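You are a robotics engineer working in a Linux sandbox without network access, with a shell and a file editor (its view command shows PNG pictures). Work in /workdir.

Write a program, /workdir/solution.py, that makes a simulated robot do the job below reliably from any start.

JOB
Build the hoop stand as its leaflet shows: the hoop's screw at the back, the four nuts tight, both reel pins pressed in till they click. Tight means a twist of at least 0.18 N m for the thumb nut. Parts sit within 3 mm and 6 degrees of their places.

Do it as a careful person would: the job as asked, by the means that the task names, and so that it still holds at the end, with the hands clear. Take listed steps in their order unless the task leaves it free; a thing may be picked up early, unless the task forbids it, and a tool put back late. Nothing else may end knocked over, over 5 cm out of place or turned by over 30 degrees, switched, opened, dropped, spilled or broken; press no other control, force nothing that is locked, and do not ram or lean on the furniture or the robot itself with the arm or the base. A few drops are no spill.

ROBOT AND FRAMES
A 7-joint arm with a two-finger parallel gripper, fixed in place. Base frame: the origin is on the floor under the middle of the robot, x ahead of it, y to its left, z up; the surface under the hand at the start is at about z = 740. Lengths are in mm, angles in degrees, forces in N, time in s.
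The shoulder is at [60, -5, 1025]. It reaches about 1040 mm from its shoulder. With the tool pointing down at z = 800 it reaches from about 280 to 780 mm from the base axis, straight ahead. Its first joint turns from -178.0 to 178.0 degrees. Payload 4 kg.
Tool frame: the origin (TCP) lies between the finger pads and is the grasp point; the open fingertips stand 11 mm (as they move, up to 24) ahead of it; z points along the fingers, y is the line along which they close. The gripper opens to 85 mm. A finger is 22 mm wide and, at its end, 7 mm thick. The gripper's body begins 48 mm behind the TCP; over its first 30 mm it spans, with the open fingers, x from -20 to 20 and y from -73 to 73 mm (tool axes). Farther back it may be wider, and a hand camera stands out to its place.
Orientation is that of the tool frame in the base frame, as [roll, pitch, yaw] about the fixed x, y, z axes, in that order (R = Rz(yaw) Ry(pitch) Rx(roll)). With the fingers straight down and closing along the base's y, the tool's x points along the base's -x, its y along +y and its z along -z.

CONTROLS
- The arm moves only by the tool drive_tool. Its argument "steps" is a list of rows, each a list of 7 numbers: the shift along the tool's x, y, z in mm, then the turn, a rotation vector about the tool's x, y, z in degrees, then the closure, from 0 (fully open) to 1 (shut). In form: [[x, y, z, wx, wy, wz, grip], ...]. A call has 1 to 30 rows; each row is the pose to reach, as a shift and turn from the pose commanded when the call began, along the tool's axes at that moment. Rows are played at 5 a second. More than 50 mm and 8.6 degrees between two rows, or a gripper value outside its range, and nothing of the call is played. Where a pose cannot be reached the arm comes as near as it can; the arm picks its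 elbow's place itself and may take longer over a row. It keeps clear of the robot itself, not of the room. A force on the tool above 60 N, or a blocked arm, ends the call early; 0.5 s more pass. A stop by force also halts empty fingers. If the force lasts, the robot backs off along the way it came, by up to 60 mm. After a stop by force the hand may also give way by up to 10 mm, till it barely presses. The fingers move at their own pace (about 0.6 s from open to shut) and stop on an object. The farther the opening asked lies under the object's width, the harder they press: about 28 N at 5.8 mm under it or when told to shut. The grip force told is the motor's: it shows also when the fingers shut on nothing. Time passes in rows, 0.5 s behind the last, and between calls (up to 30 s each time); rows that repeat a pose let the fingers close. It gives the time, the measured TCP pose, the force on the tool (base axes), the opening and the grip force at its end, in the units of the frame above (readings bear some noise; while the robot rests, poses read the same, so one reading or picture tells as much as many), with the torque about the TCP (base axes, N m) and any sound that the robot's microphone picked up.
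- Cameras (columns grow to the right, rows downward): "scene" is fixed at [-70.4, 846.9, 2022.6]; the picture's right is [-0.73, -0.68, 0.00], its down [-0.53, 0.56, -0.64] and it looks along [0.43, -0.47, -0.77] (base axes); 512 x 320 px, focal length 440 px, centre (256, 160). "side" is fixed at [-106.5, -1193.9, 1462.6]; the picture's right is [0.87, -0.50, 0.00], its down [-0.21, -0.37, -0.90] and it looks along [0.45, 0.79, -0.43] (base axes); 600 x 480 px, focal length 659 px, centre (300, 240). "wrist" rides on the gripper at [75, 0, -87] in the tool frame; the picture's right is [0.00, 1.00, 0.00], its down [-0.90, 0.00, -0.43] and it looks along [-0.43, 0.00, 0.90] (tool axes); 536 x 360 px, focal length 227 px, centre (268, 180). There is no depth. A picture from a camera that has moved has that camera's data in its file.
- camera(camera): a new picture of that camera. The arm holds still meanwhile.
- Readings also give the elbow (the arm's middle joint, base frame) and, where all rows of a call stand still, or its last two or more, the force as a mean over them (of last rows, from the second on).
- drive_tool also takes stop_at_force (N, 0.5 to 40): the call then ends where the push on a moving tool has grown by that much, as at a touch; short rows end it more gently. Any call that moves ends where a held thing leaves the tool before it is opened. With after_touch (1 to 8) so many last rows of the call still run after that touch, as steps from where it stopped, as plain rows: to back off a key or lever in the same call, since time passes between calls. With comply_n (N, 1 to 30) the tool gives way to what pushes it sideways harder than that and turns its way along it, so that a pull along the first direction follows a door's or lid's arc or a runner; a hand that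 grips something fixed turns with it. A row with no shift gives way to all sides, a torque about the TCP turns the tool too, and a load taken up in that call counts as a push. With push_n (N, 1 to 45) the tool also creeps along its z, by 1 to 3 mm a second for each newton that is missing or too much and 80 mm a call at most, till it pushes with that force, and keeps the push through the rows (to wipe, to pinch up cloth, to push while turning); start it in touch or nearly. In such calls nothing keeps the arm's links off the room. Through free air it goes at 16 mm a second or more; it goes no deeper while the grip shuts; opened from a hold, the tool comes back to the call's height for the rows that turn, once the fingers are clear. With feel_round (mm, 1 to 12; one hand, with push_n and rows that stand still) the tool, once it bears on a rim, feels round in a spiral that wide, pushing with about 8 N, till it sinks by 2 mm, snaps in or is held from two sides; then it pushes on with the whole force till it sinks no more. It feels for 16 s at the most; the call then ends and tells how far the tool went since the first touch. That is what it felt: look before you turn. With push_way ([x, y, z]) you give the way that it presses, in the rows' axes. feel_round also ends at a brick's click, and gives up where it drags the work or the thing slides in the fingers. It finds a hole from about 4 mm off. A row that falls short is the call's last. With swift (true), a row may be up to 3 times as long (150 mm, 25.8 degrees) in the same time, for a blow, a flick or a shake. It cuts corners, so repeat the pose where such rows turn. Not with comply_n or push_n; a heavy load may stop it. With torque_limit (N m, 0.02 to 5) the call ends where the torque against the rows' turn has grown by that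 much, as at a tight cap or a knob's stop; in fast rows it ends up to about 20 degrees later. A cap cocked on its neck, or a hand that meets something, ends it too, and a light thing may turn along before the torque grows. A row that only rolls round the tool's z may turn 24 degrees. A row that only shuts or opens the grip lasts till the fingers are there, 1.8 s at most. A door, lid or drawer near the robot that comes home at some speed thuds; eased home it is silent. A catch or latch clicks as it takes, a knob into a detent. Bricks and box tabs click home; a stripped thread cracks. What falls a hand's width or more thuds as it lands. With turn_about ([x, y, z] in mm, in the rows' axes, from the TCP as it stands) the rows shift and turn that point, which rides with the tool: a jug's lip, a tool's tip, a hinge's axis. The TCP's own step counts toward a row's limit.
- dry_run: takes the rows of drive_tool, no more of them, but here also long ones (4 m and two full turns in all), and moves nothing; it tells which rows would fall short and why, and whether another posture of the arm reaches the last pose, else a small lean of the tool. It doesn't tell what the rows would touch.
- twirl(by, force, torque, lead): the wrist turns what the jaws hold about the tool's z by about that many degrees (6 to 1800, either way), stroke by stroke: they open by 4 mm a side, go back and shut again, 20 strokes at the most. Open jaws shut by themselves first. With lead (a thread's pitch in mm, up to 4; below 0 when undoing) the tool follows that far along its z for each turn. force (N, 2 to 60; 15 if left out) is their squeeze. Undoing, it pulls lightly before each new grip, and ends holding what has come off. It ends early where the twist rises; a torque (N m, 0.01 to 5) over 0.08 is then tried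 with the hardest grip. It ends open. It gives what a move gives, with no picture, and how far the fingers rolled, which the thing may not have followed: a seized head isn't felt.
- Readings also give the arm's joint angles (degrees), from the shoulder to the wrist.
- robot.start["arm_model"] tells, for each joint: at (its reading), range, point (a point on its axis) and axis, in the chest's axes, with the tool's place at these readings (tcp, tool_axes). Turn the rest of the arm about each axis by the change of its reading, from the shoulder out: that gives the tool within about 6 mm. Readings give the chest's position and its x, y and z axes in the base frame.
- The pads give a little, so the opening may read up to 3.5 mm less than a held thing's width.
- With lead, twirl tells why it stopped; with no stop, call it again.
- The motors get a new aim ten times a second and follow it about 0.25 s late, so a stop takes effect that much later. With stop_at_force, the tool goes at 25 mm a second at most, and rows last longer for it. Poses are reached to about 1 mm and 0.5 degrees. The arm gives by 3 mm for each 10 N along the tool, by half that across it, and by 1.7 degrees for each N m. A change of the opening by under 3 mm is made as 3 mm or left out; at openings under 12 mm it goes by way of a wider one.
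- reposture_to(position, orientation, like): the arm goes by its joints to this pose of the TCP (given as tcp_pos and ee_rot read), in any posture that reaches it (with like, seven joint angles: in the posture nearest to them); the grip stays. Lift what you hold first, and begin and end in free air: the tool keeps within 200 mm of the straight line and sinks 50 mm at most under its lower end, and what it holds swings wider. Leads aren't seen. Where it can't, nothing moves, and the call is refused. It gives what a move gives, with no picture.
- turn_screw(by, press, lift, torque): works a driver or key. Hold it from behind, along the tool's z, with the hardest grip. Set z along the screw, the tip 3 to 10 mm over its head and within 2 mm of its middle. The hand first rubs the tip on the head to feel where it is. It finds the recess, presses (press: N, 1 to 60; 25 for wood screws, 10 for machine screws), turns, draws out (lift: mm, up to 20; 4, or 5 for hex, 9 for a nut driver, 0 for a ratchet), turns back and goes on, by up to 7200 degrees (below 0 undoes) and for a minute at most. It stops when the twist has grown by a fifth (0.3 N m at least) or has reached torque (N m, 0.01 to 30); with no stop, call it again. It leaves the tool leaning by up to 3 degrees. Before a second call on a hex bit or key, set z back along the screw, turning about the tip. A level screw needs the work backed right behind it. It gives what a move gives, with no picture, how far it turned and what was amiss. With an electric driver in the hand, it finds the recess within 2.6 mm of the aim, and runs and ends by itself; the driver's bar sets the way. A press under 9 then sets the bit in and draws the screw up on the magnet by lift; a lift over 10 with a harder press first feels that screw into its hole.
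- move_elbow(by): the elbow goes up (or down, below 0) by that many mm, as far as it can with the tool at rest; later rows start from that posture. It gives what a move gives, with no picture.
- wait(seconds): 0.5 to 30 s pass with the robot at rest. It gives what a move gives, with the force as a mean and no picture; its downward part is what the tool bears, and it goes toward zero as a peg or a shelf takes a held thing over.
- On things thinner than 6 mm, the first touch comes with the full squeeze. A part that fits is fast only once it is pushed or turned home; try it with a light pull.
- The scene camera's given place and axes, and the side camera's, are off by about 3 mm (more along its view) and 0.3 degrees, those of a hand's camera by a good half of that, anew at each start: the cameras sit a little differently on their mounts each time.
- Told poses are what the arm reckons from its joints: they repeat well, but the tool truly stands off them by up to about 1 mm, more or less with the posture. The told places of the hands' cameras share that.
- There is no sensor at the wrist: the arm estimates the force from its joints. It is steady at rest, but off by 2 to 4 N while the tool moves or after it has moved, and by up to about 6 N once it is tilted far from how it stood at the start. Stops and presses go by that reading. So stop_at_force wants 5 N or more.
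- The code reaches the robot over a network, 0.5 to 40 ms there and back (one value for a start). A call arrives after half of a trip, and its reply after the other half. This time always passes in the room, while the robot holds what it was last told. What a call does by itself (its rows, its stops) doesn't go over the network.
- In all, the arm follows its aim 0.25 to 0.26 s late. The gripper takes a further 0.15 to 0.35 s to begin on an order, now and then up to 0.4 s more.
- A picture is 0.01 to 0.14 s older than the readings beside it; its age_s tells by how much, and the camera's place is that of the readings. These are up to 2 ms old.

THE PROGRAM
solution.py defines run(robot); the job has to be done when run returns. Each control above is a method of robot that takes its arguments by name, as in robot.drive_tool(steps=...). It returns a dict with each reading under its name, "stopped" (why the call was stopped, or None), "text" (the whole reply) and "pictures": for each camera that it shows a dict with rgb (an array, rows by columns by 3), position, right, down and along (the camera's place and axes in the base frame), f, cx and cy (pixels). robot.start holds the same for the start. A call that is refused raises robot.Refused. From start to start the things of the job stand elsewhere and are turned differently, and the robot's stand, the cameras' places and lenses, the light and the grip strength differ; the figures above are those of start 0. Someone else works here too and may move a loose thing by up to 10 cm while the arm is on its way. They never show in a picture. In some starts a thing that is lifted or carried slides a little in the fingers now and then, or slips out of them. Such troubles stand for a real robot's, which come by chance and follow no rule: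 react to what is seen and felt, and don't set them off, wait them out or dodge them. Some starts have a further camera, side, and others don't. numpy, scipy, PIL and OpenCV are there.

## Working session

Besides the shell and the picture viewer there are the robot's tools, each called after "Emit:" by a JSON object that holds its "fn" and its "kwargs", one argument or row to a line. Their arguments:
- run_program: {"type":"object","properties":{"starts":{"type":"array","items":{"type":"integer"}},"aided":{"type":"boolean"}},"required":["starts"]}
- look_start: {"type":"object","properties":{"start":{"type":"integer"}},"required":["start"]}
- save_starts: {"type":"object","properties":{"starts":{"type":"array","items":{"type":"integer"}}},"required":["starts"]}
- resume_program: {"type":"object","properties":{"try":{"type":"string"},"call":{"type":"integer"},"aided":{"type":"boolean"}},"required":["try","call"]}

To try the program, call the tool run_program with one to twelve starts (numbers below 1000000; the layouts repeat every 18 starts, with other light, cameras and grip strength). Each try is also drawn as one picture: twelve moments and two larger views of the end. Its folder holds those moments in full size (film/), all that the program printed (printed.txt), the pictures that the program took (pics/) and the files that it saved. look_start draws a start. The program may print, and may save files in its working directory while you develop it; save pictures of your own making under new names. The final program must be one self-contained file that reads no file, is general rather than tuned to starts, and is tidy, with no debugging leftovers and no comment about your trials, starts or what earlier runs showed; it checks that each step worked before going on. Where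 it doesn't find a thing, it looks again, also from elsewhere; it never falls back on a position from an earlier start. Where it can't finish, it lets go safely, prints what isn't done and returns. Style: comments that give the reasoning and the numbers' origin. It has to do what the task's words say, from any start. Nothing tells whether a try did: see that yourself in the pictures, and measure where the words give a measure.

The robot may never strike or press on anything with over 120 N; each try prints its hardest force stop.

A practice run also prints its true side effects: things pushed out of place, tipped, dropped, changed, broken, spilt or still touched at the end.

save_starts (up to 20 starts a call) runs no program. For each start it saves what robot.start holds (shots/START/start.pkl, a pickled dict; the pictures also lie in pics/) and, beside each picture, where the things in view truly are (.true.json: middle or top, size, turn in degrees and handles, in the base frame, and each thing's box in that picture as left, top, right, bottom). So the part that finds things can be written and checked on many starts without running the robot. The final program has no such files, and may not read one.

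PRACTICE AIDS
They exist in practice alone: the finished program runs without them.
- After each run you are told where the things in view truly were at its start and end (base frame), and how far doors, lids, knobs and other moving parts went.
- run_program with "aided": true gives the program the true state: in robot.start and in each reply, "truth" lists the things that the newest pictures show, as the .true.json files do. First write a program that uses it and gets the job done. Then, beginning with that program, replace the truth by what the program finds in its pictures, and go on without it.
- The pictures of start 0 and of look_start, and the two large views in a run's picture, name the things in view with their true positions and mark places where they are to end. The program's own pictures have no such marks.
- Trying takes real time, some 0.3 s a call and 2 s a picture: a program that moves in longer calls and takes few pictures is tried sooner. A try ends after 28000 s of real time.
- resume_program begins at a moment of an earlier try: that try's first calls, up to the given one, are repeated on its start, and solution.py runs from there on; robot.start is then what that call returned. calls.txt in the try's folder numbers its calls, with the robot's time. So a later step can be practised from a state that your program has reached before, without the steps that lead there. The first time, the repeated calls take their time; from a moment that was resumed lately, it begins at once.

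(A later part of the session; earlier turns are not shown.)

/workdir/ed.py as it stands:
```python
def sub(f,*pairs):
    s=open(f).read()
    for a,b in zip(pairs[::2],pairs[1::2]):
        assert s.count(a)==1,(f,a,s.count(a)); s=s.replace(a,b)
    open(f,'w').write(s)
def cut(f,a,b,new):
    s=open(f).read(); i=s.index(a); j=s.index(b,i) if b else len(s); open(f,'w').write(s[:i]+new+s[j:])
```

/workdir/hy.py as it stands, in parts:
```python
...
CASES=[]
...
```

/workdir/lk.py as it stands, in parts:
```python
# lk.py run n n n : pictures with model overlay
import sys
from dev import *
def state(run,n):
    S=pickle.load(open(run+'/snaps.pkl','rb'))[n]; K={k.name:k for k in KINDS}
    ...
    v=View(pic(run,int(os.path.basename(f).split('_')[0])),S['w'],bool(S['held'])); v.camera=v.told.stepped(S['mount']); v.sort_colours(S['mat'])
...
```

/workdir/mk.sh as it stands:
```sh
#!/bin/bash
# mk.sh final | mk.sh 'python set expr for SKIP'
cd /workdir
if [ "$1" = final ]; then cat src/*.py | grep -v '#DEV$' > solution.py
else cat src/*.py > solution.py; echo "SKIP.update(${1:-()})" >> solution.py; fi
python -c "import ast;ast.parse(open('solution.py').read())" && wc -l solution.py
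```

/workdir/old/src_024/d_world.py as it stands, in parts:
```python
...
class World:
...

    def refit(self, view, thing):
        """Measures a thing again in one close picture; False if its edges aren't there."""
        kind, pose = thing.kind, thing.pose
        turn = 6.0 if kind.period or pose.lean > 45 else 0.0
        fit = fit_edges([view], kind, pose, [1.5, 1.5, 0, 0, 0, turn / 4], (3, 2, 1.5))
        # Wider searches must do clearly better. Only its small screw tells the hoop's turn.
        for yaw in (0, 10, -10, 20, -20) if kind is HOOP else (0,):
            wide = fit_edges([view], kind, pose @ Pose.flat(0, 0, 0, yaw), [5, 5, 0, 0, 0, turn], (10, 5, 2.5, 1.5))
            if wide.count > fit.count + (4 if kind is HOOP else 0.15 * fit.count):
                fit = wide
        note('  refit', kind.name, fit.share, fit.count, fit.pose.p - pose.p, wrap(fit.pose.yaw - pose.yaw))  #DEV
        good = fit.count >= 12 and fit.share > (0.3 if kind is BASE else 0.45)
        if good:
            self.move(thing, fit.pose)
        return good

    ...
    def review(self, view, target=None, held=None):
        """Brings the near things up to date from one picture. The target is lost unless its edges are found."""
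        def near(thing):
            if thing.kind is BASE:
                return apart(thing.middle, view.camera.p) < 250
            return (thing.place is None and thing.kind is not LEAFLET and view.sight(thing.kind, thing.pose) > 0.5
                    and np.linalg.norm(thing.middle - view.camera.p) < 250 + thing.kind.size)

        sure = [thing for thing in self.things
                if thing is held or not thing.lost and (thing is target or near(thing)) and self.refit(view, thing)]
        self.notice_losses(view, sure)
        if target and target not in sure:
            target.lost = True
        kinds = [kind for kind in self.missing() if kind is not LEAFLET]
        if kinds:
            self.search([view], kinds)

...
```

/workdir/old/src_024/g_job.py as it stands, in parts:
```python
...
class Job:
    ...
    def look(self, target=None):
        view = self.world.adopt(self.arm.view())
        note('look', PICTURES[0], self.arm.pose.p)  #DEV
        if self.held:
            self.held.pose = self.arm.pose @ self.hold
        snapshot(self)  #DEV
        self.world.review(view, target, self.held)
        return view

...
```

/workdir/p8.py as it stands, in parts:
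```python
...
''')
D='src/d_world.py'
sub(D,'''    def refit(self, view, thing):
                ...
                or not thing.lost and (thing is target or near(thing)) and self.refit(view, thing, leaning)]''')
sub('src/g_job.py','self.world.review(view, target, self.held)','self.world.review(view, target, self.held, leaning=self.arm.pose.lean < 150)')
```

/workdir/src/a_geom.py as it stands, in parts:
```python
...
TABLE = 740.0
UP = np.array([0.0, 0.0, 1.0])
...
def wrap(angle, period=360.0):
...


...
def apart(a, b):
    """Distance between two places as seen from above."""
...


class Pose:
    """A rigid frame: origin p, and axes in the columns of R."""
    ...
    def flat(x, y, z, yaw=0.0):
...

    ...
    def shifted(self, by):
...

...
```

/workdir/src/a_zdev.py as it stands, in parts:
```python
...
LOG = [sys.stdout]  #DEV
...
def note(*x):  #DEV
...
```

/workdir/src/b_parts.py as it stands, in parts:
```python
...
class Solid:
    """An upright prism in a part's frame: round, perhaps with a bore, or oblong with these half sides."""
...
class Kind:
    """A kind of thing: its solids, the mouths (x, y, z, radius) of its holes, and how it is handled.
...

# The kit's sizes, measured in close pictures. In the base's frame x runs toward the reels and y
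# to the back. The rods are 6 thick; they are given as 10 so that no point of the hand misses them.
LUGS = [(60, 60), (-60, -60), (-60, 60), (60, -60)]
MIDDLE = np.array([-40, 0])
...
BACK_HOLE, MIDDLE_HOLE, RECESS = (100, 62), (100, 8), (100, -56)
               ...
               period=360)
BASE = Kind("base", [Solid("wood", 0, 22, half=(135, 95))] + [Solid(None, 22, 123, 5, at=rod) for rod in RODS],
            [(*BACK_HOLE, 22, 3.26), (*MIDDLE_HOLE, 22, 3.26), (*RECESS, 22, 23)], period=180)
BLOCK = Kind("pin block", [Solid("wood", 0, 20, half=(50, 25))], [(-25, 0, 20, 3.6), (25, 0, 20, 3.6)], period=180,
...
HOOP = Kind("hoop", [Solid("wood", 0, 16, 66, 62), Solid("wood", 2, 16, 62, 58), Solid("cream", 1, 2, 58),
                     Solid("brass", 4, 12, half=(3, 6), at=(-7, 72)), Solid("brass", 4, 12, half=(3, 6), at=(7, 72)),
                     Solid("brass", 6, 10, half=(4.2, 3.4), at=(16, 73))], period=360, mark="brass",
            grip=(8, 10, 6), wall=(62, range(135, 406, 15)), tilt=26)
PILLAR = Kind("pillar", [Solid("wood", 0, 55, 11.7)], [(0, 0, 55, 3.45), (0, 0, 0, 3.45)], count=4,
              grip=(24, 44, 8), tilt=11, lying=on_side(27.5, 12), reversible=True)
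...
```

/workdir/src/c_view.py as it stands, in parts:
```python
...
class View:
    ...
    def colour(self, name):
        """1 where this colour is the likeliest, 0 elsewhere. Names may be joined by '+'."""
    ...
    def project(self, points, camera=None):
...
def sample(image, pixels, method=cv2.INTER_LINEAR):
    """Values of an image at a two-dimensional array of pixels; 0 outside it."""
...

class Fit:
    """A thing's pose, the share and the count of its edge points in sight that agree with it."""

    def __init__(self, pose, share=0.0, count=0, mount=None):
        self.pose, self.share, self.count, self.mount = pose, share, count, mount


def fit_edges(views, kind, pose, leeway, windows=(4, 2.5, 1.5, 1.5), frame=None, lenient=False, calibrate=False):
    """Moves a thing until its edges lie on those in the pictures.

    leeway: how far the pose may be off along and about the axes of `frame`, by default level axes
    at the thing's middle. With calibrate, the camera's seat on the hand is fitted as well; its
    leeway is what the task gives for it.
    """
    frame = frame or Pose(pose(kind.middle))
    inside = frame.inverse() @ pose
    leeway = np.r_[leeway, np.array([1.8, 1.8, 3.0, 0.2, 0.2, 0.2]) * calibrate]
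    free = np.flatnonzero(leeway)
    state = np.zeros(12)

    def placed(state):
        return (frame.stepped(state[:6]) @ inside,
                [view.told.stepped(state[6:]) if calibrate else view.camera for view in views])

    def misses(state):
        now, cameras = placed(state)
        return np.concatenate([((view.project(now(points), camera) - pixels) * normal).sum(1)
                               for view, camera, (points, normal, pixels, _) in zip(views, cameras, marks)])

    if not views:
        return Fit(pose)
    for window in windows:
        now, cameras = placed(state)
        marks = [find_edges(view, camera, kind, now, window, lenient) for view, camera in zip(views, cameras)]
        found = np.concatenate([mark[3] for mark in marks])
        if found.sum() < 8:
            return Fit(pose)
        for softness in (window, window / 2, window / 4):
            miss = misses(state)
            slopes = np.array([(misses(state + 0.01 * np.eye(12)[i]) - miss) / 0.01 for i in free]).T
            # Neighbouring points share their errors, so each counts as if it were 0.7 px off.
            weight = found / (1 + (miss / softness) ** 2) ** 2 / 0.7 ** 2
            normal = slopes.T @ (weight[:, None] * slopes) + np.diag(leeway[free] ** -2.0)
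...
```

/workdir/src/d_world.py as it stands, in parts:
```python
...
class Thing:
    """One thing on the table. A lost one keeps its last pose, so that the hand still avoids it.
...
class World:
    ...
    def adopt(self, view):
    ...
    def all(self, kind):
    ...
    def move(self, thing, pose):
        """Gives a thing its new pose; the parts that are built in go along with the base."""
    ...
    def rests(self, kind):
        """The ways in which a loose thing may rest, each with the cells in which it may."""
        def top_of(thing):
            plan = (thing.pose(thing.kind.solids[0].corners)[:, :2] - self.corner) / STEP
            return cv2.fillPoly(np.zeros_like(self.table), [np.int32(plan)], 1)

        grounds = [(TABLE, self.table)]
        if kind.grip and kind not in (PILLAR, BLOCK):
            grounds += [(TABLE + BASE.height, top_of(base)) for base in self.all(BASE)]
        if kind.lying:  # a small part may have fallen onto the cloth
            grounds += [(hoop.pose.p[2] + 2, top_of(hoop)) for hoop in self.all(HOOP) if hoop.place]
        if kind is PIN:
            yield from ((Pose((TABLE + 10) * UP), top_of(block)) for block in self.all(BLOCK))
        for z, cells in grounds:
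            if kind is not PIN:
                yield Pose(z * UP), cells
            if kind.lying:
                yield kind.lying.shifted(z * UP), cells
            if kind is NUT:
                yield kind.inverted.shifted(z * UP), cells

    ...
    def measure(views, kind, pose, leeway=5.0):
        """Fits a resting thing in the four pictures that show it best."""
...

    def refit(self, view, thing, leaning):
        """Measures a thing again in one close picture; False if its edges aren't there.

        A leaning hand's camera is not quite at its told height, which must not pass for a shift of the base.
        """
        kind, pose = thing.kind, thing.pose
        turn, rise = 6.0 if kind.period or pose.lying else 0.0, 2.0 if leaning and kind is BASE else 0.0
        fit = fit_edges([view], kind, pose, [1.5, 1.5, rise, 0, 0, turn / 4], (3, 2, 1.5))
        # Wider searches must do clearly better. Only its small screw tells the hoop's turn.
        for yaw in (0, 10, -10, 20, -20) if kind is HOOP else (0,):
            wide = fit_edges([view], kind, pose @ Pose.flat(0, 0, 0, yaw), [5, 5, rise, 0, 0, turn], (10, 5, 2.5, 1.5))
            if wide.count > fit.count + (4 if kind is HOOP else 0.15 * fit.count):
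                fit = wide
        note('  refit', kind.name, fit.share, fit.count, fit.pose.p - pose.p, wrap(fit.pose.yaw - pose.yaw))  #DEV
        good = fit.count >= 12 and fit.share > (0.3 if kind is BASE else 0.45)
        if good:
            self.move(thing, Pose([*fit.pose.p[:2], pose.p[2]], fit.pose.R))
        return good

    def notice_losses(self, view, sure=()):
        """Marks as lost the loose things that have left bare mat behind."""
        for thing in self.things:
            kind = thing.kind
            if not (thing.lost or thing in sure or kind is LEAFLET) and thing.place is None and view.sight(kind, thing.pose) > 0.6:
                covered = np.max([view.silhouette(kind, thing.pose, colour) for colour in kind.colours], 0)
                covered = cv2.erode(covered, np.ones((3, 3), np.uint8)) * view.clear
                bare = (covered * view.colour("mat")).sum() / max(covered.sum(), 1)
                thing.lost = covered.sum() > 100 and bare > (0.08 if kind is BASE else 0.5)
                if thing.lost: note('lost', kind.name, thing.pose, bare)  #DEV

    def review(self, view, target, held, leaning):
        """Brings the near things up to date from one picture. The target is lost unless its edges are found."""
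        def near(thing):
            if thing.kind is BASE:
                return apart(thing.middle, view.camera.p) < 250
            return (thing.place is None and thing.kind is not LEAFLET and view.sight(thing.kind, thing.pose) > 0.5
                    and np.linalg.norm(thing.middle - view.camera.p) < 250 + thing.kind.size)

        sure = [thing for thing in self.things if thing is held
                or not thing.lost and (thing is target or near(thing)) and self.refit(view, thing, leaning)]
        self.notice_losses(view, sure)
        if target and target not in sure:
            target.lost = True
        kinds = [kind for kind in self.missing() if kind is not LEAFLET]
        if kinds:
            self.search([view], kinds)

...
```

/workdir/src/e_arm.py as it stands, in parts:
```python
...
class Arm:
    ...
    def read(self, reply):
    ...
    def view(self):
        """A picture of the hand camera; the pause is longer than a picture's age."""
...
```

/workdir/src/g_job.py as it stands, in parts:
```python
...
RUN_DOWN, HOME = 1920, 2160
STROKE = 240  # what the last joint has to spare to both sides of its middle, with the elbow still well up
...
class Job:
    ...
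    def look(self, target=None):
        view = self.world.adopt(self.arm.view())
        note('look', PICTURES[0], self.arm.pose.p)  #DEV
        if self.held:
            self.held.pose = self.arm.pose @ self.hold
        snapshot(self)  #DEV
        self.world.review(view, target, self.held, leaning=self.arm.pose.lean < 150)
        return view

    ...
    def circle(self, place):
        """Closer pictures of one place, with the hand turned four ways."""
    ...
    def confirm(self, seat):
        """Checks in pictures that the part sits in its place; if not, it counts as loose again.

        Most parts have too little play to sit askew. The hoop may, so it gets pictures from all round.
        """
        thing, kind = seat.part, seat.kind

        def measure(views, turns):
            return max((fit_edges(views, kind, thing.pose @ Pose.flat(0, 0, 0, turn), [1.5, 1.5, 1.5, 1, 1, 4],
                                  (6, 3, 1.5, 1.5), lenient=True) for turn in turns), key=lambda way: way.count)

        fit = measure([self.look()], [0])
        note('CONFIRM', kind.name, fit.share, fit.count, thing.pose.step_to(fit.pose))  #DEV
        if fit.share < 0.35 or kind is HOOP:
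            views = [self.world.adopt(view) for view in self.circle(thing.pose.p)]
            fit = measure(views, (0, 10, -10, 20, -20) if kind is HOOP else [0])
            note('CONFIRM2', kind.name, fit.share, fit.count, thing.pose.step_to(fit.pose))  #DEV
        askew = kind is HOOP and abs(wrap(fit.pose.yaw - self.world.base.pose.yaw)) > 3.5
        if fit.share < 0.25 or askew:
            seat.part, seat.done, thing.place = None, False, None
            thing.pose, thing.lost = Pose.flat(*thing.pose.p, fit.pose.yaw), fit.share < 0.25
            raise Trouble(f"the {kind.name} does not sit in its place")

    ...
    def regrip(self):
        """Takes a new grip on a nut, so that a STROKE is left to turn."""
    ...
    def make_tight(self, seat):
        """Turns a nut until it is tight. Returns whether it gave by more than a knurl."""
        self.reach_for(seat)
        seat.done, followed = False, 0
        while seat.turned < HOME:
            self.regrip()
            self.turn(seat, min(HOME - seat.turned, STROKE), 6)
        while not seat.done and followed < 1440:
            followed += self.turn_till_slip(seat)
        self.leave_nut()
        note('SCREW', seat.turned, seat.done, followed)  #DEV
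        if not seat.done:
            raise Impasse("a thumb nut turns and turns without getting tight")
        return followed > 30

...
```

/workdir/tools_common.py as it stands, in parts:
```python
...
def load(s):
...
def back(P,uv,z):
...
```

```bash
cd /workdir && ./st.sh 029 && cat pins2.py && ls runs | tail -30
```

```text
233 |0:.|1:..|2:...|3:P.|4:.|5:.|6:.|7:.|8:.|9:.|10:.T(2565t)T(2460t)T(2535t)T(2475t)(2620t)(2540t)(2595t)|11:P.|12:APP.|13:L.|14:.|15:.
234 |0:..|1:..|2:..|3:..|4:.|5:.|6:TFTFFFFFFFF
235 |0:.|1:..|2:....|3:.|4:.|5:.|6:.|7:.|8:.|9:.|10:.T(2555t)T(2470t)T(2540t)T(2475t)(2600t)(2535t)(2600t)|11:P...|12:P.................|13:TF.|14:.|15:.
236 |0:.|1:.|2:......|3:.|4:.|5:.|6:.|7:.|8:.|9:.|10:.T(2550t)T(2455t)T(2460t)T(2560t)(2590t)(2520t)(2500t)|11:P.|12:AP..|13:.|14:.|15:.
237 |0:..........|1:.|2:.|3:P.|4:.|5:.T.|6:.|7:.|8:.|9:.|10:.T(2515t)T(2460t)T(2520t)T(2505t)(2570t)(2520t)(2560t)|11:.|12:...|13:TFP.|14:.|15:.
238 |0:..|1:.|2:...|3:..|4:.|5:.|6:.|7:.|8:.|9:..|10:.T(2560t)T(2455t)T(2550t)T(2490t)(2600t)(2525t)(2590t)|11:.|12:P...|13:.|14:.|15:.
239 |0:.|1:.|2:..|3:.|4:.|5:.|6:.|7:.|8:.|9:.|10:.T(2570t)T(2460t)T(2545t)T(2490t)(2630t)(2510t)(2600t)|11:.|12:APP............|13:.|14:.|15:.
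240 |0:.|1:.|2:....|3:P..|4:.|5:.|6:TF.|7:.|8:TP.|9:PP.|10:P.T(2570t)T(2465t)T(3015t)T(2475t)(2630t)(2505t)(3070t)|11:P............|12:P.........|13:....|14:.|15:.
241 |0:.|1:..|2:.|3:P..|4:.|5:.|6:.|7:T.|8:.|9:.T.|10:P.T(2540t)T(2455t)T(2530t)T(2485t)(2600t)(2530t)(2580t)|11:P..|12:P........................TFTFTFLTFTFTTFT
242 |0:.|1:..|2:P......|3:P..|4:.|5:.T.|6:.|7:.|8:...|9:...|10:.T(2555t)T(2460t)T(2530t)T(2480t)(2600t)(2520t)(2580t)|11:P...|12:APP...|13:.|14:.|15:.
243 |0:.|1:....|2:P..|3:P..|4:.|5:.|6:.|7:.|8:.|9:.|10:.T(2490t)T(2515t)T(2515t)T(2490t)(2530t)(2580t)(2575t)|11:P.|12:P.|13:.|14:.|15:.
244 |0:..|1:..|2:..|3:P..|4:.|5:TF.|6:..|7:.|8:.|9:.|10:.T(2565t)T(2460t)T(2550t)T(2480t)(2620t)(2520t)(2610t)|11:P.|12:P.|13:.|14:.|15:.
from lk import *
import re,sys
LOG[0]=None; OUT=[]
for run in sorted(glob.glob('runs/024_*')+glob.glob('runs/028_*')):
    if not os.path.exists(run+'/snaps.pkl'): continue
    SS=pickle.load(open(run+'/snaps.pkl','rb')); step=-1; pr=[]
    for l in open(run+'/log.txt'):
        w=l.split()
        if len(w)<3: continue
        if w[1]=='STEP':
            step=int(w[2])
            if step==11: n0=n
        nums=lambda s:np.array([float(x) for x in re.findall(r'-?[\d.]+',s)])
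        if w[1]=='look': n=int(w[2])
        if step not in (11,12): continue
        if w[1]=='probe': pr=nums(l.split('probe')[1])
        if w[1]=='pressed':
            v,S,T=state(run,n); R=S['tcp'][1]; f=R[:2,2]/np.linalg.norm(R[:2,2]); s=np.array([-f[1],f[0]])
            if -R[2,2]>.9: continue
            base=lambda n:[Pose(p,R) for k,p,R,_,_ in SS[n]['things'] if k=='base'][0]
            H=np.r_[(BACK_HOLE,MIDDLE_HOLE)[step-11],22]; actual=base(n+1)(H)[:2]+pr[1:]
            B0=base(n0+1)  # last estimate from upright views
            row=[base(n+1),B0]+[fit_edges([v],BASE,B0,lw,(3,2,1.5)).pose for lw in ([1.5,1.5,0,0,0,1.5],[1.5,1.5,2,0,0,1.5],[.7,.7,2,.3,.3,.3],[1,1,2,.3,.3,.5])]
            row=np.array([[(P(H)[:2]-actual)@f,(P(H)[:2]-actual)@s] for P in row]); OUT.append(row); print(run[-3:],step,*row.round(1))
print('mean',*np.mean(OUT,0)); print('std ',*np.std(OUT,0))
024_start218
024_start219
024_start220
025_start216
026_start216
027_start216
028_start221
028_start222
028_start223
028_start224
028_start225
028_start226
028_start227
028_start228
028_start229
028_start230
028_start231
028_start232
029_start233
029_start234
029_start235
029_start236
029_start237
029_start238
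029_start239
029_start240
029_start241
029_start242
029_start243
029_start244
```

```bash
cd /workdir && python - <<'E'
from ed import *
sub('src/b_parts.py','''[Solid("wood", 0, 22, half=(135, 95))]''','''[Solid("wood", 2, 22, half=(135, 95))]''',
'''[(*BACK_HOLE, 22, 3.26), (*MIDDLE_HOLE, 22, 3.26), (*RECESS, 22, 23)]''','''[(*BACK_HOLE, 22, 3.1), (*MIDDLE_HOLE, 22, 3.1), (*RECESS, 22, 22.7)]''')
E
./mk.sh; cat dev.py | head -30
cat > pins4.py <<'E'
from lk import *
import re,sys
LOG[0]=None; OUT=[]
for run in sorted(glob.glob('runs/028_*')+glob.glob('runs/029_*')):
    if not os.path.exists(run+'/snaps.pkl'): continue
    SS=pickle.load(open(run+'/snaps.pkl','rb')); step=-1; pr=[]
    for l in open(run+'/log.txt'):
        w=l.split()
        if len(w)<3: continue
        if w[1]=='STEP':
            step=int(w[2])
            if step==11: n0=n
        nums=lambda s:np.array([float(x) for x in re.findall(r'-?[\d.]+',s)])
        if w[1]=='look': n=int(w[2])
        if step not in (11,12): continue
        if w[1]=='probe': pr=nums(l.split('probe')[1])
        if w[1]=='pressed' and 'snap' in l:
            v,S,T=state(run,n); R=S['tcp'][1]; f=R[:2,2]/np.linalg.norm(R[:2,2]); s=np.array([-f[1],f[0]])
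            if -R[2,2]>.9: continue
            base=lambda n:[Pose(p,R) for k,p,R,_,_ in SS[n]['things'] if k=='base'][0]
            H=np.r_[(BACK_HOLE,MIDDLE_HOLE)[step-11],22]; actual=base(n+1)(H)[:2]+pr[1:]
            B0=base(n0+1)  # last estimate from upright views
            row=[base(n+1),B0]+[fit_edges([v],BASE,B0,lw,(3,2,1.5)).pose for lw in ([1.5,1.5,0,0,0,1.5],[1.5,1.5,2,0,0,1.5],[1.5,1.5,.3,0,0,1.5])]
            dz=row[3].p[2]-740
            row=np.array([[(P(H)[:2]-actual)@f,(P(H)[:2]-actual)@s] for P in row]); OUT.append(row); print(run[-3:],step,*row.round(1),'dz %.1f'%dz)
print('mean',*np.mean(OUT,0).round(2)); print('std ',*np.std(OUT,0).round(2))
E
OMP_NUM_THREADS=1 python pins4.py
```

```text
1680 solution.py
import glob,pickle,os,json,time,numpy as np,cv2
for f in sorted(glob.glob('/workdir/src/*.py')): exec(compile(open(f).read(),f,'exec'),globals())
from tools_common import load,truth,save,lp
np.set_printoptions(precision=2,suppress=True,linewidth=200)
def pic(run,n):
    P=json.load(open(f'{run}/pics/{n:03d}_wrist.json')); P['rgb']=cv2.imread(f'{run}/pics/{n:03d}_wrist.png')[...,::-1].copy(); return P
PAL={'mat':(0,110,60),'cream':(255,255,220),'wood':(170,100,40),'teal':(0,200,220),'green':(0,255,0),'purple':(200,0,255),'red':(255,0,0),'brass':(255,220,0)}
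def labels(v):
    im=np.zeros(v.rgb.shape,np.uint8)
    for k,c in PAL.items(): im[v.colour(k)>0]=c
    im[v.clear==0]//=2
    return im
def draw(v,items,sc=3,window=1.5,lenient=False,crop=None):
    im=cv2.resize(np.clip(v.rgb*(.6+.6*v.clear[...,None]),0,255).astype(np.uint8),None,fx=sc,fy=sc,interpolation=cv2.INTER_CUBIC)
    for kind,pose in items:
        pts,n,px,f=find_edges(v,v.camera,kind,pose,window,lenient)
        if not len(pts): continue
        for a,b,ok in zip(v.project(pose(pts)),px,f):
            good=ok and np.linalg.norm(a-b)<.8
            cv2.circle(im,tuple(np.round(((a+.5)*sc-.5)*16).astype(int).tolist()),16,(0,255,0) if good else (255,0,0),-1,cv2.LINE_AA,4)
    if crop:
        c=v.project(items[0][1](items[0][0].middle))*sc; im=cv2.getRectSubPix(im,(crop,crop),tuple(map(float,c)))
    return im
def tile(ims,c,path='/workdir/v/a.png'):
    H=max(i.shape[0] for i in ims);W=max(i.shape[1] for i in ims)
    ims=[cv2.copyMakeBorder(np.ascontiguousarray(i),0,H-i.shape[0],0,W-i.shape[1],0) for i in ims]
    while len(ims)%c: ims.append(ims[0]*0)
    save(path,np.vstack([np.hstack(ims[i:i+c]) for i in range(0,len(ims),c)]))
SURVEYS={int(d.split('start')[1])%18:d for d in sorted(glob.glob('/workdir/runs/02[12]_start*')) if os.path.exists(d+'/c3.pkl')}
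def survey(l): return [lp(f'{SURVEYS[l]}/{n}.pkl')['P'] for n in [f's{i}' for i in range(8)]+[f'c{i}' for i in range(4)] if os.path.exists(f'{SURVEYS[l]}/{n}.pkl')]
221 12 [1.  0.4] [-1.3  0.7] [-0.3  0.8] [-0.4  0.8] [-0.3  0.8] dz 0.1
222 11 [0.3 0.6] [-1.1  0.7] [-0.2  0.7] [-0.7  0.7] [-0.7  0.7] dz 0.5
222 12 [-0.7  0.2] [-3.3  1.1] [-2.5  0.8] [-2.8  1. ] [-2.7  1. ] dz 0.3
226 11 [-0.1  1.1] [-0.5  1.4] [0.1 1.4] [0.3 1.4] [0.2 1.4] dz -0.1
226 12 [ 1.6 -0.4] [0.4 0.1] [ 1.1 -0.2] [ 0.8 -0. ] [ 0.8 -0. ] dz 0.3
227 11 [0.8 0.4] [-0.1 -0.4] [0.7 0.4] [0.5 0.4] [0.5 0.4] dz 0.2
227 12 [ 1.5 -0.2] [-1.1  0.2] [-0.3  0.4] [-0.5  0.5] [-0.5  0.5] dz 0.2
229 12 [0.9 0. ] [ 0.9 -0.9] [0.9 0.1] [0.6 0.2] [0.7 0.1] dz 0.2
230 11 [0.1 0.8] [-0.7  0.3] [0.1 0.7] [-0.1  0.7] [-0.1  0.7] dz 0.2
230 12 [-0.3  1.2] [-1.   0.8] [-0.4  1.1] [-0.7  1. ] [-0.6  1. ] dz 0.3
232 11 [0.8 1.5] [0.4 1.1] [0.8 1.5] [0.3 1.5] [0.3 1.5] dz 0.4
232 12 [ 3.3 -1.2] [ 0.4 -0. ] [ 1.2 -0.6] [0.4 0.2] [0.6 0.1] dz 0.8
233 11 [0.  0.3] [-0.4  0. ] [0.1 0.4] [-0.3  0.3] [-0.3  0.3] dz 0.3
233 12 [0.4 0.5] [-0.5  0.1] [0.5 0.5] [0.4 0.6] [0.4 0.5] dz 0.1
235 11 [0.8 0.9] [-0.5  0.5] [0.4 1. ] [0.2 0.9] [0.2 0.9] dz 0.2
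235 12 [ 1.6 -1.2] [-0.9 -0.9] [-0.4 -0.5] [-0.5 -0.5] [-0.5 -0.5] dz 0.1
236 11 [-0.2  0.4] [-0.3 -0.9] [0.1 0.4] [-0.1  0.4] [-0.1  0.4] dz 0.2
236 12 [-0.5  0.7] [-2.2 -0.8] [-1.2  0.8] [-1.3  0.8] [-1.4  0.8] dz 0.2
237 11 [-0.6  0.3] [-0.5  0.6] [-0.6  0.3] [-0.5  0.3] [-0.5  0.3] dz -0.1
237 12 [0.3 0.3] [-0.3  0.3] [0.1 0.3] [-0.   0.3] [0.  0.3] dz 0.1
238 12 [0.6 0. ] [-0.7 -0.2] [0.4 0. ] [0.2 0.1] [0.2 0.1] dz 0.2
239 12 [ 1.2 -0.2] [-1.6  0.2] [-0.7  0.3] [-1.   0.5] [-1.   0.5] dz 0.3
240 11 [2.  0.3] [0.2 0.1] [0.3 0. ] [0.9 0.3] [0.8 0.2] dz -0.7
240 12 [0.5 0.8] [-2.1  1.3] [-1.8  1.5] [-1.5  1.4] [-1.6  1.4] dz -0.4
241 11 [-0.7  0.5] [-2.3  0.7] [-0.7  0.7] [-1.1  0.4] [-1.1  0.5] dz 0.3
242 11 [1.5 0.4] [1.5 0.4] [2.2 2.5] [2.2 2.4] [2.2 2.4] dz 0.1
242 12 [0.5 0.4] [-0.2  0.3] [0.4 0.3] [0.  0.5] [0.1 0.5] dz 0.3
243 11 [-0.1  1.1] [-0.   1.4] [1.  0.8] [0.6 0.8] [0.7 0.8] dz 0.3
243 12 [-0.2  0.7] [-1.1  1.4] [-0.3  0.6] [-0.6  0.9] [-0.6  0.8] dz 0.4
244 11 [0.4 0.7] [-0.6  0.1] [0.9 0.5] [0.8 0.5] [0.8 0.5] dz 0.1
244 12 [ 0.2 -0.1] [-1.1 -0.2] [ 0.3 -0.3] [-0.1 -0. ] [ 0.  -0.1] dz 0.4
mean [0.54 0.37] [-0.67  0.31] [0.08 0.54] [-0.13  0.62] [-0.1   0.61]
std  [0.87 0.59] [0.96 0.66] [0.9  0.62] [0.88 0.54] [0.88 0.55]
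```

```bash
cd /workdir && cat > pins5.py <<'E'
import glob,re
for run in sorted(glob.glob('runs/028_*')+glob.glob('runs/029_*')):
    step=-1; out=[]
    for l in open(run+'/log.txt'):
        w=l.split()
        if len(w)<3: continue
        if w[1]=='STEP':
            if out: print(run[-3:],step,*out)
            step=int(w[2]); out=[]
        if step not in (11,12): continue
        if w[1]=='probe': out.append('%.1f'%float(w[2]))
        if w[1]=='pressed': out.append('P%.1f%s'%(float(w[2]),'s' if 'snap' in l else ''))
        if w[1]=='slid': out.append('slid')
        if w[1]=='grip' and 'pin' in l: out.append('[s%d]'%float(w[-1]))
    if out: print(run[-3:],step,*out)
E
python pins5.py; grep -n -A14 'STEP 12' runs/029_start237/log.txt | head -5; awk '/STEP 12/,/STEP 13/' runs/029_start237/log.txt | grep -A30 gauge | tail -32 | cut -c1-200
```

```text
221 11 [s0] 4.6 P-0.5s
221 12 [s0] [s97] [s47] 10.3 10.3 10.2 10.0 10.1 1.2 P-0.5s
222 11 [s97] slid [s47] 4.7 P0.0s
222 12 [s97] [s47] [s97] slid [s47] 9.8 3.4 P0.0s
226 11 [s97] [s47] 2.6 P-0.1s
226 12 [s97] [s47] slid 10.6 10.6 1.4 P0.1s
227 11 [s97] [s47] slid 10.4 10.4 4.9 P-0.3s
227 12 [s97] slid [s47] 10.6 10.6 10.6 10.6 10.7 3.6 P0.5s
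229 11 [s0] 4.2 P-1.6s
229 12 [s97] [s47] 9.8 2.0 P-0.5s
230 11 [s97] [s47] slid 2.6 P-0.5s
230 12 [s97] [s47] 4.7 P-0.0s
232 11 [s97] [s47] 11.0 11.1 10.6 10.4 10.7 4.4 P0.2s
232 12 [s97] [s47] 11.6 11.6 11.8 11.5 11.5 11.5 11.5 11.5 11.5 11.5 11.5 11.3 11.4 11.2 11.4 11.2 11.1 11.3 11.1 11.0 11.0 11.0 11.2 10.9 5.6 P0.6s
233 11 [s97] slid [s47] slid 5.2 P0.1s
233 12 [s0] [s97] slid [s47] 1.5 P0.2s
235 11 [s97] [s47] 10.4 10.5 4.8 P0.1s
235 12 [s97] [s47] 11.2 10.8 10.8 10.7 10.9 10.6 10.7 10.9 10.7 10.7 10.8 10.4 10.3 10.7 10.4 10.3 4.5 P0.1s
236 11 [s97] slid [s47] 5.1 P-0.1s
236 12 [s0] [s47] 10.2 5.1 P-0.1s
237 11 [s47] slid 1.8 P-0.3s
237 12 [s47] 10.1 9.9 1.4 P-0.1s
238 11 [s0] 4.2 P-0.3s
238 12 [s97] [s47] 10.8 10.8 3.2 P0.8s
239 11 [s0] 2.2 P-0.3s
239 12 [s0] [s97] [s47] 10.7 10.6 10.7 10.6 10.5 10.4 10.8 10.3 10.3 10.6 10.5 4.6 P0.1s
240 11 [s97] [s47] slid 9.3 9.3 9.2 9.3 9.2 8.9 9.2 8.8 8.9 slid 9.7 9.5 3.8 P-0.6s
240 12 [s97] slid [s47] 9.6 9.8 9.4 9.8 9.8 9.5 9.4 9.3 0.6 P-0.1s
241 11 [s97] [s47] 10.3 4.8 P-0.1s
241 12 [s97] [s47] 10.6 10.5 10.1 10.0 10.2 9.8 9.7 9.4 9.7 10.5 10.6 10.2 10.1 9.8 9.6 9.6 9.3 9.2 9.2 9.0 8.9 8.3 8.0 7.0 P1.0 [s97] [s97] [s47] [s47] [s97] [s97] [s97] [s97] [s97] [s97] [s97] [s97]
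242 11 [s97] [s47] 10.8 10.4 1.6 P0.6s
242 12 [s0] [s97] [s47] 10.3 10.3 4.6 P-1.3s
243 11 [s97] [s47] 4.3 P-0.5s
243 12 [s97] slid [s47] 1.2 P-0.2s
244 11 [s97] [s47] 3.9 P0.4s
244 12 [s97] [s47] 3.4 P0.7s
1286:1390 STEP 12 reel pin call 1069
1287-1391       . 1070 drive 1  [577.9, -220.1, 872.5] [-180.0, 47.0, -90.1] F [1.5, 0.6, -1.9] w 18.80 j3,7 21.70 -40.70   
1288-1391 travel [317.83 -499.51 807.79] top 872.50
1289-1396       . 1071 drive 20  [413.0, -438.0, 840.9] [-137.9, -27.3, -12.7] F [-0.9, 0.8, -1.5] w 18.80 j3,7 6.40 83.20   
1290-1398       . 1072 drive 8  [318.0, -499.8, 828.1] [179.9, -50.0, 34.2] F [-0.7, 2.3, -2.1] w 18.80 j3,7 -0.40 134.00   
1415   gauge reel pin firm 0.55 26 [-0.15 0.53 0.01 0.03 0.14 -0.01]
1416       . 1087 drive 1  [529.1, -219.6, 822.4] [-179.9, 47.0, -74.9] F [1.5, -1.1, -2.7] w 5.60 j3,7 24.30 -24.80   
1417       . 1088 drive 1  [528.9, -219.3, 822.2] [-180.0, 47.0, -75.0] F [1.6, -1.2, -3.1] w 5.60 j3,7 24.30 -24.90   
1418       . 1089 drive 6 {'stop_at_force': 12} [529.4, -218.7, 816.4] [179.7, 46.9, -75.3] F [1.9, -0.4, -2.0] w 5.60 j3,7 24.10 -25.00 stopped in row 5: the force on the tool changed by as much as w
1418   probe 10.05 [0.62 0.61]
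1419       . 1090 drive 1  [528.5, -218.9, 818.7] [179.7, 46.9, -75.4] F [2.7, 1.1, -2.5] w 5.60 j3,7 24.10 -25.00   
1420       . 1091 drive 5 {'stop_at_force': 12} [529.2, -218.3, 816.3] [-179.9, 47.0, -74.9] F [2.6, -0.5, -3.6] w 5.60 j3,7 23.80 -24.70 stopped in row 4: the force on the tool changed by as much as 
1420   probe 9.95 [0.42 1.01]
1421       . 1092 drive 1  [528.2, -219.2, 818.6] [180.0, 47.0, -75.0] F [1.1, -0.1, -3.1] w 5.60 j3,7 23.80 -24.70   
1422       . 1093 drive 1  [528.9, -219.5, 819.5] [-179.9, 46.5, -74.9] F [2.5, 0.2, -3.6] w 5.60 j3,7 23.90 -24.60   
1422       . 1094 drive 1  [528.4, -219.4, 818.3] [180.0, 47.0, -75.0] F [0.7, -1.7, -2.5] w 5.60 j3,7 23.80 -24.80   
1423       . 1095 drive 1  [528.8, -220.2, 818.5] [180.0, 47.1, -75.0] F [0.6, -1.3, -3.5] w 5.60 j3,7 23.80 -25.00   
1425       . 1096 drive 5 {'stop_at_force': 12} [529.1, -219.5, 807.8] [179.2, 46.4, -75.5] F [1.2, 0.0, -8.8] w 5.60 j3,7 23.80 -24.90 stopped in row 5: the force on the tool changed by as much as wa
1425   probe 1.45 [0.32 -0.19]
1427       . 1097 drive 6 {'stop_at_force': 24} [529.3, -220.8, 806.2] [-179.1, 47.8, -74.5] F [-0.5, -0.9, 9.6] w 5.60 j3,7 23.00 -24.50   
1427   pressed -0.15 snap
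1428       . 1098 drive 1  [529.2, -220.9, 806.3] [-179.0, 47.8, -74.5] F [1.0, -2.0, -3.4] w 15.90 j3,7 22.90 -24.40   
1429       . 1099 drive 2  [529.6, -219.0, 873.8] [-179.7, 47.1, -75.1] F [1.2, -0.7, -3.9] w 15.90 j3,7 22.70 -27.90   
1430 look 82 [529.50 -219.10 873.50]
1430   refit base 0.46 139 [0.06 0.86 -0.02] -0.11
1430 CONFIRM reel pin 0.55 46 [-0.66 -1.02 -2.53 -0.33 0.97 0.03]
1430 STEP 13 green reel call 1101
```

```bash
cd /workdir && cat > gs.py <<'E'
import glob,re,collections,numpy as np
G=collections.defaultdict(list); P=collections.defaultdict(list)
for run in sorted(glob.glob('runs/028_*')+glob.glob('runs/029_*')):
    step=-1; out=[]; L=open(run+'/log.txt').read().split('\n'); put=False
    for i,l in enumerate(L):
        w=l.split()
        if len(w)<3: continue
        if w[1]=='STEP':
            if len(out)>1 and step not in(11,12): print(run[-3:],step,*out)
            step=int(w[2]); out=[]
        if w[1]=='put': put=True
        if w[1]=='grip': put=False
        if w[1]=='probe': out.append('%.1f'%float(w[2]))
        if w[1]=='gauge':
            k=l.split('gauge ')[1].split(' firm')[0]; s,c=l.split('firm')[1].split()[:2]; n=L[i+1].split()
            sl=(float(n[2]),int(n[3])) if len(n)>1 and n[1]=='slid' else None
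            G[k,put].append((float(s),int(c),sl,run[-3:]))
for k,v in sorted(G.items()):
    print(k,len(v),'median %.2f n%d'%(np.median([x[0] for x in v]),np.median([x[1] for x in v])),' '.join('%s:%.2f/%d>%s'%(x[3],x[0],x[1],'%.2f/%d'%x[2] if x[2] else '') for x in sorted(v,key=lambda x:x[0]) if x[0]<.36))
E
python gs.py; cat hy.py; cat t3.py
```

```text
221 1 88.3 -0.2
221 3 88.9 -0.1
221 4 34.5 0.2
222 1 88.6 -0.1
222 3 22.6 -0.3
222 13 48.8 -1.2
223 1 88.4 -0.2
223 3 88.4 -0.2
223 8 5.2 -0.1
224 2 88.8 -0.1
224 3 100.1 89.0 88.9 88.8 88.7 88.7 88.7 88.6 88.6 87.9 -0.2
224 6 9.8 0.6
224 7 5.3 -0.1
224 8 4.9 6.0 -0.1
225 2 88.7 -0.3
225 3 88.5 -0.3
225 8 6.2 5.8 6.1 6.2 -0.2
226 0 88.8 -0.1
226 1 88.8 0.2
226 2 88.9 -0.1
226 4 33.7 0.3
226 8 4.7 -1.3
226 10 6.0 -0.4
227 0 88.8 -0.2
227 1 99.9 0.0
227 2 88.3 -0.4
227 6 11.3 2.2
227 8 5.9 5.6 -0.1
228 0 89.0 89.0 89.0 89.0 89.0 88.9 88.9 -0.0
228 2 89.0 -0.1
228 9 5.8 5.8 -0.5
229 1 89.1 -5.5
229 3 89.1 -0.2
230 1 88.7 0.1
230 2 89.0 0.1
230 3 88.6 0.2
230 6 22.2 22.2 22.3 22.1 22.4 22.3 22.2 22.4 22.3 22.4 22.4 22.4 22.6 22.5 22.6 22.6 22.5 22.4 22.4 22.5 22.3 22.5 22.8 22.3 22.6 0.5
230 10 5.9 5.6 -0.5
231 2 88.8 -0.2
231 3 88.5 -0.7
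231 6 8.7 -0.4
231 8 4.8 5.4 -0.6
232 1 88.9 0.3
232 2 88.9 88.7 88.0 -0.2
233 1 88.8 -0.2
233 2 101.1 89.0 -0.1
234 0 89.0 -0.0
234 1 89.0 -0.0
234 2 88.9 0.1
234 3 88.8 -0.0
235 1 99.5 -1.1
235 2 89.2 89.0 89.0 0.0
236 2 100.7 100.9 100.8 88.5 87.7 -1.4
237 0 89.0 88.7 88.7 88.7 88.7 88.7 88.6 88.5 88.5 -0.5
237 5 -0.2 0.1
238 0 88.9 0.4
238 2 101.0 101.0 0.1
238 3 88.6 0.1
238 9 6.2 -0.2
239 2 88.8 -0.1
240 2 101.0 101.1 89.3 0.2
240 3 89.1 -0.1
240 13 50.5 50.3 50.2 0.2
241 1 88.8 -0.1
241 3 88.4 -0.4
241 9 -0.5 -0.5
242 1 88.5 -0.7
242 2 89.0 78.1 76.7 76.2 73.4 -6.6
242 3 89.1 -0.0
242 5 -0.1 -0.1
242 8 5.9 6.2 -0.3
242 9 5.9 5.6 -0.2
243 1 88.8 88.1 86.2 -2.9
243 2 88.7 -0.2
243 3 88.8 -0.1
244 0 88.9 -0.2
244 1 88.8 -0.3
244 2 88.1 0.1
244 3 99.2 -0.5
244 6 9.3 0.4
('clamp ring', False) 31 median 0.80 n172 230:0.08/22>0.28/67 230:0.09/26>0.24/59 234:0.14/37>0.31/80 227:0.23/61>0.81/214 237:0.31/67>0.85/203
('clamp ring', True) 1 median 0.07 n20 230:0.07/20>0.22/57
('green reel', False) 20 median 0.63 n49 
('green reel', True) 1 median 0.50 n44 
('hoop', False) 27 median 0.62 n144 
('hoop', True) 2 median 0.61 n141 
('pillar', False) 101 median 0.91 n52 
('pillar', True) 22 median 0.86 n42 
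('pin block', True) 5 median 0.86 n100 
('pincushion', False) 17 median 0.55 n46 
('purple reel', False) 17 median 0.65 n52 
('reel pin', False) 41 median 0.66 n25 227:0.26/10>0.35/13
('reel pin', True) 31 median 0.63 n43 233:0.00/0>0.00/0 236:0.00/0>0.00/0 240:0.00/0>0.00/0
('seat ring', False) 33 median 0.84 n226 
('thumb nut', False) 93 median 0.97 n41 
('thumb nut', True) 7 median 0.50 n22 
from lk import *
LOG[0]=None
T0=dict(zip(range(233,245),[-46,97,-9,37,0,-15,178,-20,-178,87,10,-25])); T1=dict(zip(range(233,245),[-46,-90,-90,-48,-90,-91,-89,-91,-83,-97,-90,-97]))
def wview(run,n,S,w):
    f=sorted(glob.glob(run+'/pics/*_wrist.json'),key=lambda x:int(os.path.basename(x).split('_')[0])); f=[x for x in f if not os.path.basename(x).startswith('000')][n-1]
    v=View(pic(run,int(os.path.basename(f).split('_')[0])),w,False); v.camera=v.told.stepped(S['mount']); v.sort_colours(S['mat']); return v
CASES=[]
for s in T0:
    run='runs/029_start%d'%s; L=open(run+'/log.txt').read(); L=L[L.index('STEP 5'):L.index('STEP 6')].split('\n'); looks=[]
    for l in L:
        w=l.split()
        if len(w)>2 and w[1]=='look': n=int(w[2])
        if len(w)>2 and w[1]=='grip' and not any(c[0]==s for c in CASES):
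            v,S,T=state(run,n); p=[float(x) for x in l[l.index('<')+1:].split()[:3]]; CASES.append((s,'pick',[v],Pose.flat(*p,T0[s])))
        if len(w)>2 and w[1]=='CONFIRM': last=n
    v,S,T=state(run,last); P=[p for k,p in T if k is HOOP][0]; vs=[wview(run,last+i,S,S['w']) for i in range(1,5)]
    P=fit_edges(vs,HOOP,Pose.flat(*P.p,T1[s]),[1.5,1.5,1,0,0,0],lenient=True).pose
    CASES.append((s,'seat',[v]+vs,P))
if __name__=='__main__':
    ims=[]
    for s,k,vs,P in CASES:
        v=vs[0]; c=v.project(P([5,72,8])); sc=5
        im=cv2.resize(np.clip(v.rgb*1.2,0,255).astype(np.uint8),None,fx=sc,fy=sc,interpolation=cv2.INTER_CUBIC)
        for so in HOOP.solids[3:]:
            h=cv2.convexHull(np.float32((v.project(P(so.ends(so.corners))).reshape(-1,2)+.5)*sc-.5)); cv2.polylines(im,[np.int32(h)],True,(0,0,255),1)
        m=cv2.resize(v.colour('brass')*v.clear,None,fx=sc,fy=sc,interpolation=cv2.INTER_NEAREST)>0; im[m&((np.indices(m.shape)%5==2).all(0))]=(255,0,0)
        ims.append(cv2.getRectSubPix(im,(260,260),tuple(map(float,c*sc))))
    tile(ims,6)
from dev import *
import sys
NAMES={'hoop stand base':BASE,'seat ring':SEAT,'embroidery hoop':HOOP,'clamp ring':CLAMP,'stand pillar':PILLAR,'purple floss reel':PURPLE,'green floss reel':GREEN,'pincushion':CUSHION,'thumb nut':NUT,'reel pin':PIN}
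def build(l):
    V=[View(P,85) for P in survey(l)]; W=World(V[:8]); W.search(V[:8],[BASE]); 
    W.calibrate([W.adopt(v) for v in V[8:]]); W.search([W.adopt(v) for v in V]); return W,V
if __name__=='__main__':
  L=[int(a) for a in sys.argv[1:]] or sorted(SURVEYS)
  if len(L)>1: LOG[0]=None
  ims=[]
  for l in L:
    t0=time.time(); W,V=build(l); out=[]
    for t in lp(SURVEYS[l]+'/truth.pkl'):
        k=NAMES[t['name']]; c=[(apart(x.pose(k.middle+[0,6*(k is HOOP),0]),t['centre']),wrap(x.pose.yaw-t['yaw'],360 if k is BASE else k.period or 1e-9),x.pose.lean) for x in W.all(k)]
        e=min(c) if c else (99,0,0)
        if e[0]>2.5 or abs(e[1])>2.5 or abs(e[2]-t['tilt'])>3: out.append((k.name,np.round(e,1).tolist()))
    print(l,'%.0fs'%(time.time()-t0),[k.name for k in W.missing()],out,W.mount,flush=True)
    ch=Chart(V[:8],W.corner,W.size); im=np.dstack([ch.layer(c,745) for c in('other','mat','cream')]); im=np.uint8(im*[120,90,255])
    for x in W.things:
        for s in x.kind.solids[:3]:
            cv2.polylines(im,[cv2.convexHull(np.int32((x.pose(s.ends(s.corners)).reshape(-1,3)[:,:2]-W.corner)/STEP))],True,(255,255,0),1)
    ims.append(cv2.resize(im,None,fx=.75,fy=.75,interpolation=cv2.INTER_AREA) if len(L)>1 else im)
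    pickle.dump([(x.kind.name,x.pose.p,x.pose.R) for x in W.things]+[(W.corner,W.size,W.table)],open(f'v/world{l}.pkl','wb'))
  tile(ims,min(len(L),6))
```

```bash
cd /workdir && cat > p9.py <<'E'
from ed import *
# hoop's turn by its screw
sub('src/b_parts.py','''PILLAR = Kind("pillar"''','''HOOP_SCREW = np.vstack([solid.at + 0.7 * (solid.rim - solid.at) + 9 * UP for solid in HOOP.solids if solid.colour == "brass"])
PILLAR = Kind("pillar"''',
'''# The kit's sizes, measured in close pictures. In the base's frame x runs toward the reels and y
# to the back. The rods are 6 thick; they are given as 10 so that no point of the hand misses them.''',
'''# The kit's sizes, measured in close pictures. In the base's frame x runs toward the reels and y
# to the back; its board stands on feet. The rods are 6 thick; they are given as 10 so that no
# point of the hand misses them.''')
sub('src/c_view.py','''class Fit:
''','''def turn_to_screw(views, pose):
    """The hoop's pose, turned to where the brass of its screw shows; as it was if that is hidden.

    Edges alone can't tell the turn: the hoop is round, and its screw's two lugs look alike.
    """
    turns = [Pose.flat(0, 0, 0, turn) for turn in np.arange(-30, 30.1, 0.5)]
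    points = pose([turn(HOOP_SCREW) for turn in turns])
    brass = np.mean([sample(view.colour("brass") * view.clear, view.project(points)).mean(1) for view in views], 0)
    brass = cv2.GaussianBlur(brass[None], (0, 0), 3)[0]
    return pose @ turns[brass.argmax()] if brass.max() > 0.3 else pose


class Fit:
''','''    frame = frame or Pose(pose(kind.middle))
''','''    if not views:
        return Fit(pose)
    if kind is HOOP:
        pose = turn_to_screw(views, pose)
    frame = frame or Pose(pose(kind.middle))
''','''    if not views:
        return Fit(pose)
    for window in windows:''','''    for window in windows:''')
cut('src/d_world.py','    def refit(','    def notice_losses','''    def refit(self, view, thing):
        """Measures a thing again in one close picture; False if its edges aren't there."""
        kind, pose = thing.kind, thing.pose
        turn = 6.0 if kind.period or pose.lying else 0.0
        fit = fit_edges([view], kind, pose, [1.5, 1.5, 0, 0, 0, turn / 4], (3, 2, 1.5))
        wide = fit_edges([view], kind, pose, [5, 5, 0, 0, 0, turn], (10, 5, 2.5, 1.5))
        if wide.count > 1.15 * fit.count:  # a wider search must do clearly better
            fit = wide
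        note('  refit', kind.name, fit.share, fit.count, fit.pose.p - pose.p, wrap(fit.pose.yaw - pose.yaw))  #DEV
        good = fit.count >= 12 and fit.share > (0.3 if kind is BASE else 0.45)
        if good:
            self.move(thing, fit.pose)
        return good

''')
sub('src/d_world.py','def review(self, view, target, held, leaning):','def review(self, view, target, held):',
'self.refit(view, thing, leaning)','self.refit(view, thing)',
'''        if kind.lying:  # a small part may have fallen onto the cloth
''','''        if kind.wall:  # a ring may have fallen onto the rods' ends
            grounds += [(TABLE + BASE.solids[1].high, top_of(base)) for base in self.all(BASE)]
        if kind.lying:  # and a small part onto the cloth
''')
sub('src/g_job.py','self.world.review(view, target, self.held, leaning=self.arm.pose.lean < 150)','self.world.review(view, target, self.held)',
'''        while seat.turned < HOME:
            self.regrip()
            self.turn(seat, min(HOME - seat.turned, STROKE), 6)
''','',
'''        def measure(views, turns):
            return max((fit_edges(views, kind, thing.pose @ Pose.flat(0, 0, 0, turn), [1.5, 1.5, 1.5, 1, 1, 4],
                                  (6, 3, 1.5, 1.5), lenient=True) for turn in turns), key=lambda way: way.count)

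        fit = measure([self.look()], [0])
''','''        def measure(views):
            return fit_edges(views, kind, thing.pose, [1.5, 1.5, 1.5, 1, 1, 1.5], (6, 3, 1.5, 1.5), lenient=True)

        fit = measure([self.look()])
''','''            views = [self.world.adopt(view) for view in self.circle(thing.pose.p)]
            fit = measure(views, (0, 10, -10, 20, -20) if kind is HOOP else [0])
''','''            fit = measure([self.world.adopt(view) for view in self.circle(thing.pose.p)])
''')
E
python p9.py && cat > hy3.py <<'E'
from hy import *
rng=np.random.default_rng(0)
class Wd(World):
    def __init__(s): s.things=[]
W=Wd()
for s,k,vs,P in CASES:
    out=[]
    for t in (0,11,-11,22,-22):
        Q=(P@Pose.flat(0,0,0,t)).shifted(np.r_[rng.normal(0,1.5 if k=='pick' else .7,2),0])
        if k=='pick':
            th=Thing(HOOP,Q); ok=W.refit(vs[0],th); R=th.pose
        else: R=fit_edges(vs[1:],HOOP,Q,[1.5,1.5,1.5,1,1,1.5],(6,3,1.5,1.5),lenient=True).pose
        out.append('%5.1f/%.1f'%(wrap(R.yaw-P.yaw),apart(R.p,P.p)))
    print(s,k,*out)
E
OMP_NUM_THREADS=1 python hy3.py
```

```text
233 pick   1.2/0.1   1.2/0.1   1.1/0.0   1.2/0.1   1.2/0.0
233 seat  -0.1/0.1  -0.1/0.1  -0.1/0.1  -0.1/0.1  -0.1/0.1
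234 pick   0.1/0.1   0.0/0.1   0.0/0.1  -0.9/0.0   0.0/0.1
234 seat   0.1/0.1   0.1/0.1   0.1/0.1   0.1/0.1   0.1/0.0
235 pick   1.1/0.1   1.2/0.0   1.2/0.0   1.1/0.1   1.2/0.0
235 seat   0.1/0.0   0.0/0.0   0.1/0.0   0.0/0.0   0.1/0.1
236 pick  -0.8/0.1  -0.6/0.0  -0.7/0.0  -0.7/0.0  -0.7/0.0
236 seat  -0.3/0.1  -0.3/0.1  -0.2/0.2  -0.3/0.1  -0.3/0.1
237 pick   1.5/0.0   1.3/0.0   1.1/0.0   1.6/0.0   1.1/0.0
237 seat  -0.4/0.1  -0.4/0.1  -0.4/0.1  -0.4/0.1  -0.3/0.1
238 pick   0.8/0.1   1.6/0.2   1.5/0.1   1.2/0.1   0.9/0.1
238 seat   0.2/0.0   0.2/0.0   0.3/0.1   0.2/0.1   0.2/0.1
239 pick  -0.9/0.0  -1.0/0.1  -0.9/0.1  -0.6/0.0  -0.9/0.0
239 seat   0.0/0.0   0.0/0.1   0.0/0.1   0.0/0.1   0.0/0.0
240 pick   1.1/0.0   1.1/0.0   1.1/0.0   1.1/0.0   1.0/0.0
240 seat   0.1/0.2   0.2/0.2   0.2/0.2   0.2/0.2   0.2/0.2
241 pick   0.9/0.1   1.0/0.0   0.9/0.1   0.9/0.0   0.9/0.1
241 seat   0.3/0.2   0.3/0.1   0.4/0.1   0.3/0.1   0.3/0.1
242 pick  -0.0/0.0  11.0/0.0 -11.0/0.0  22.0/0.0 -22.0/0.0
242 seat  -0.6/0.0  -0.7/0.1  -0.7/0.1  -0.6/0.1  -0.6/0.1
243 pick   0.6/0.1   0.6/0.0   0.6/0.1   1.6/0.1   0.7/0.0
243 seat   0.0/0.0   0.1/0.1   0.0/0.1   0.1/0.1  -0.0/0.0
244 pick   0.5/0.0   0.4/0.0   0.4/0.1   0.5/0.0   0.5/0.1
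244 seat  -1.0/0.1  -1.1/0.1  -1.0/0.0  -1.1/0.0  -1.0/0.0
```

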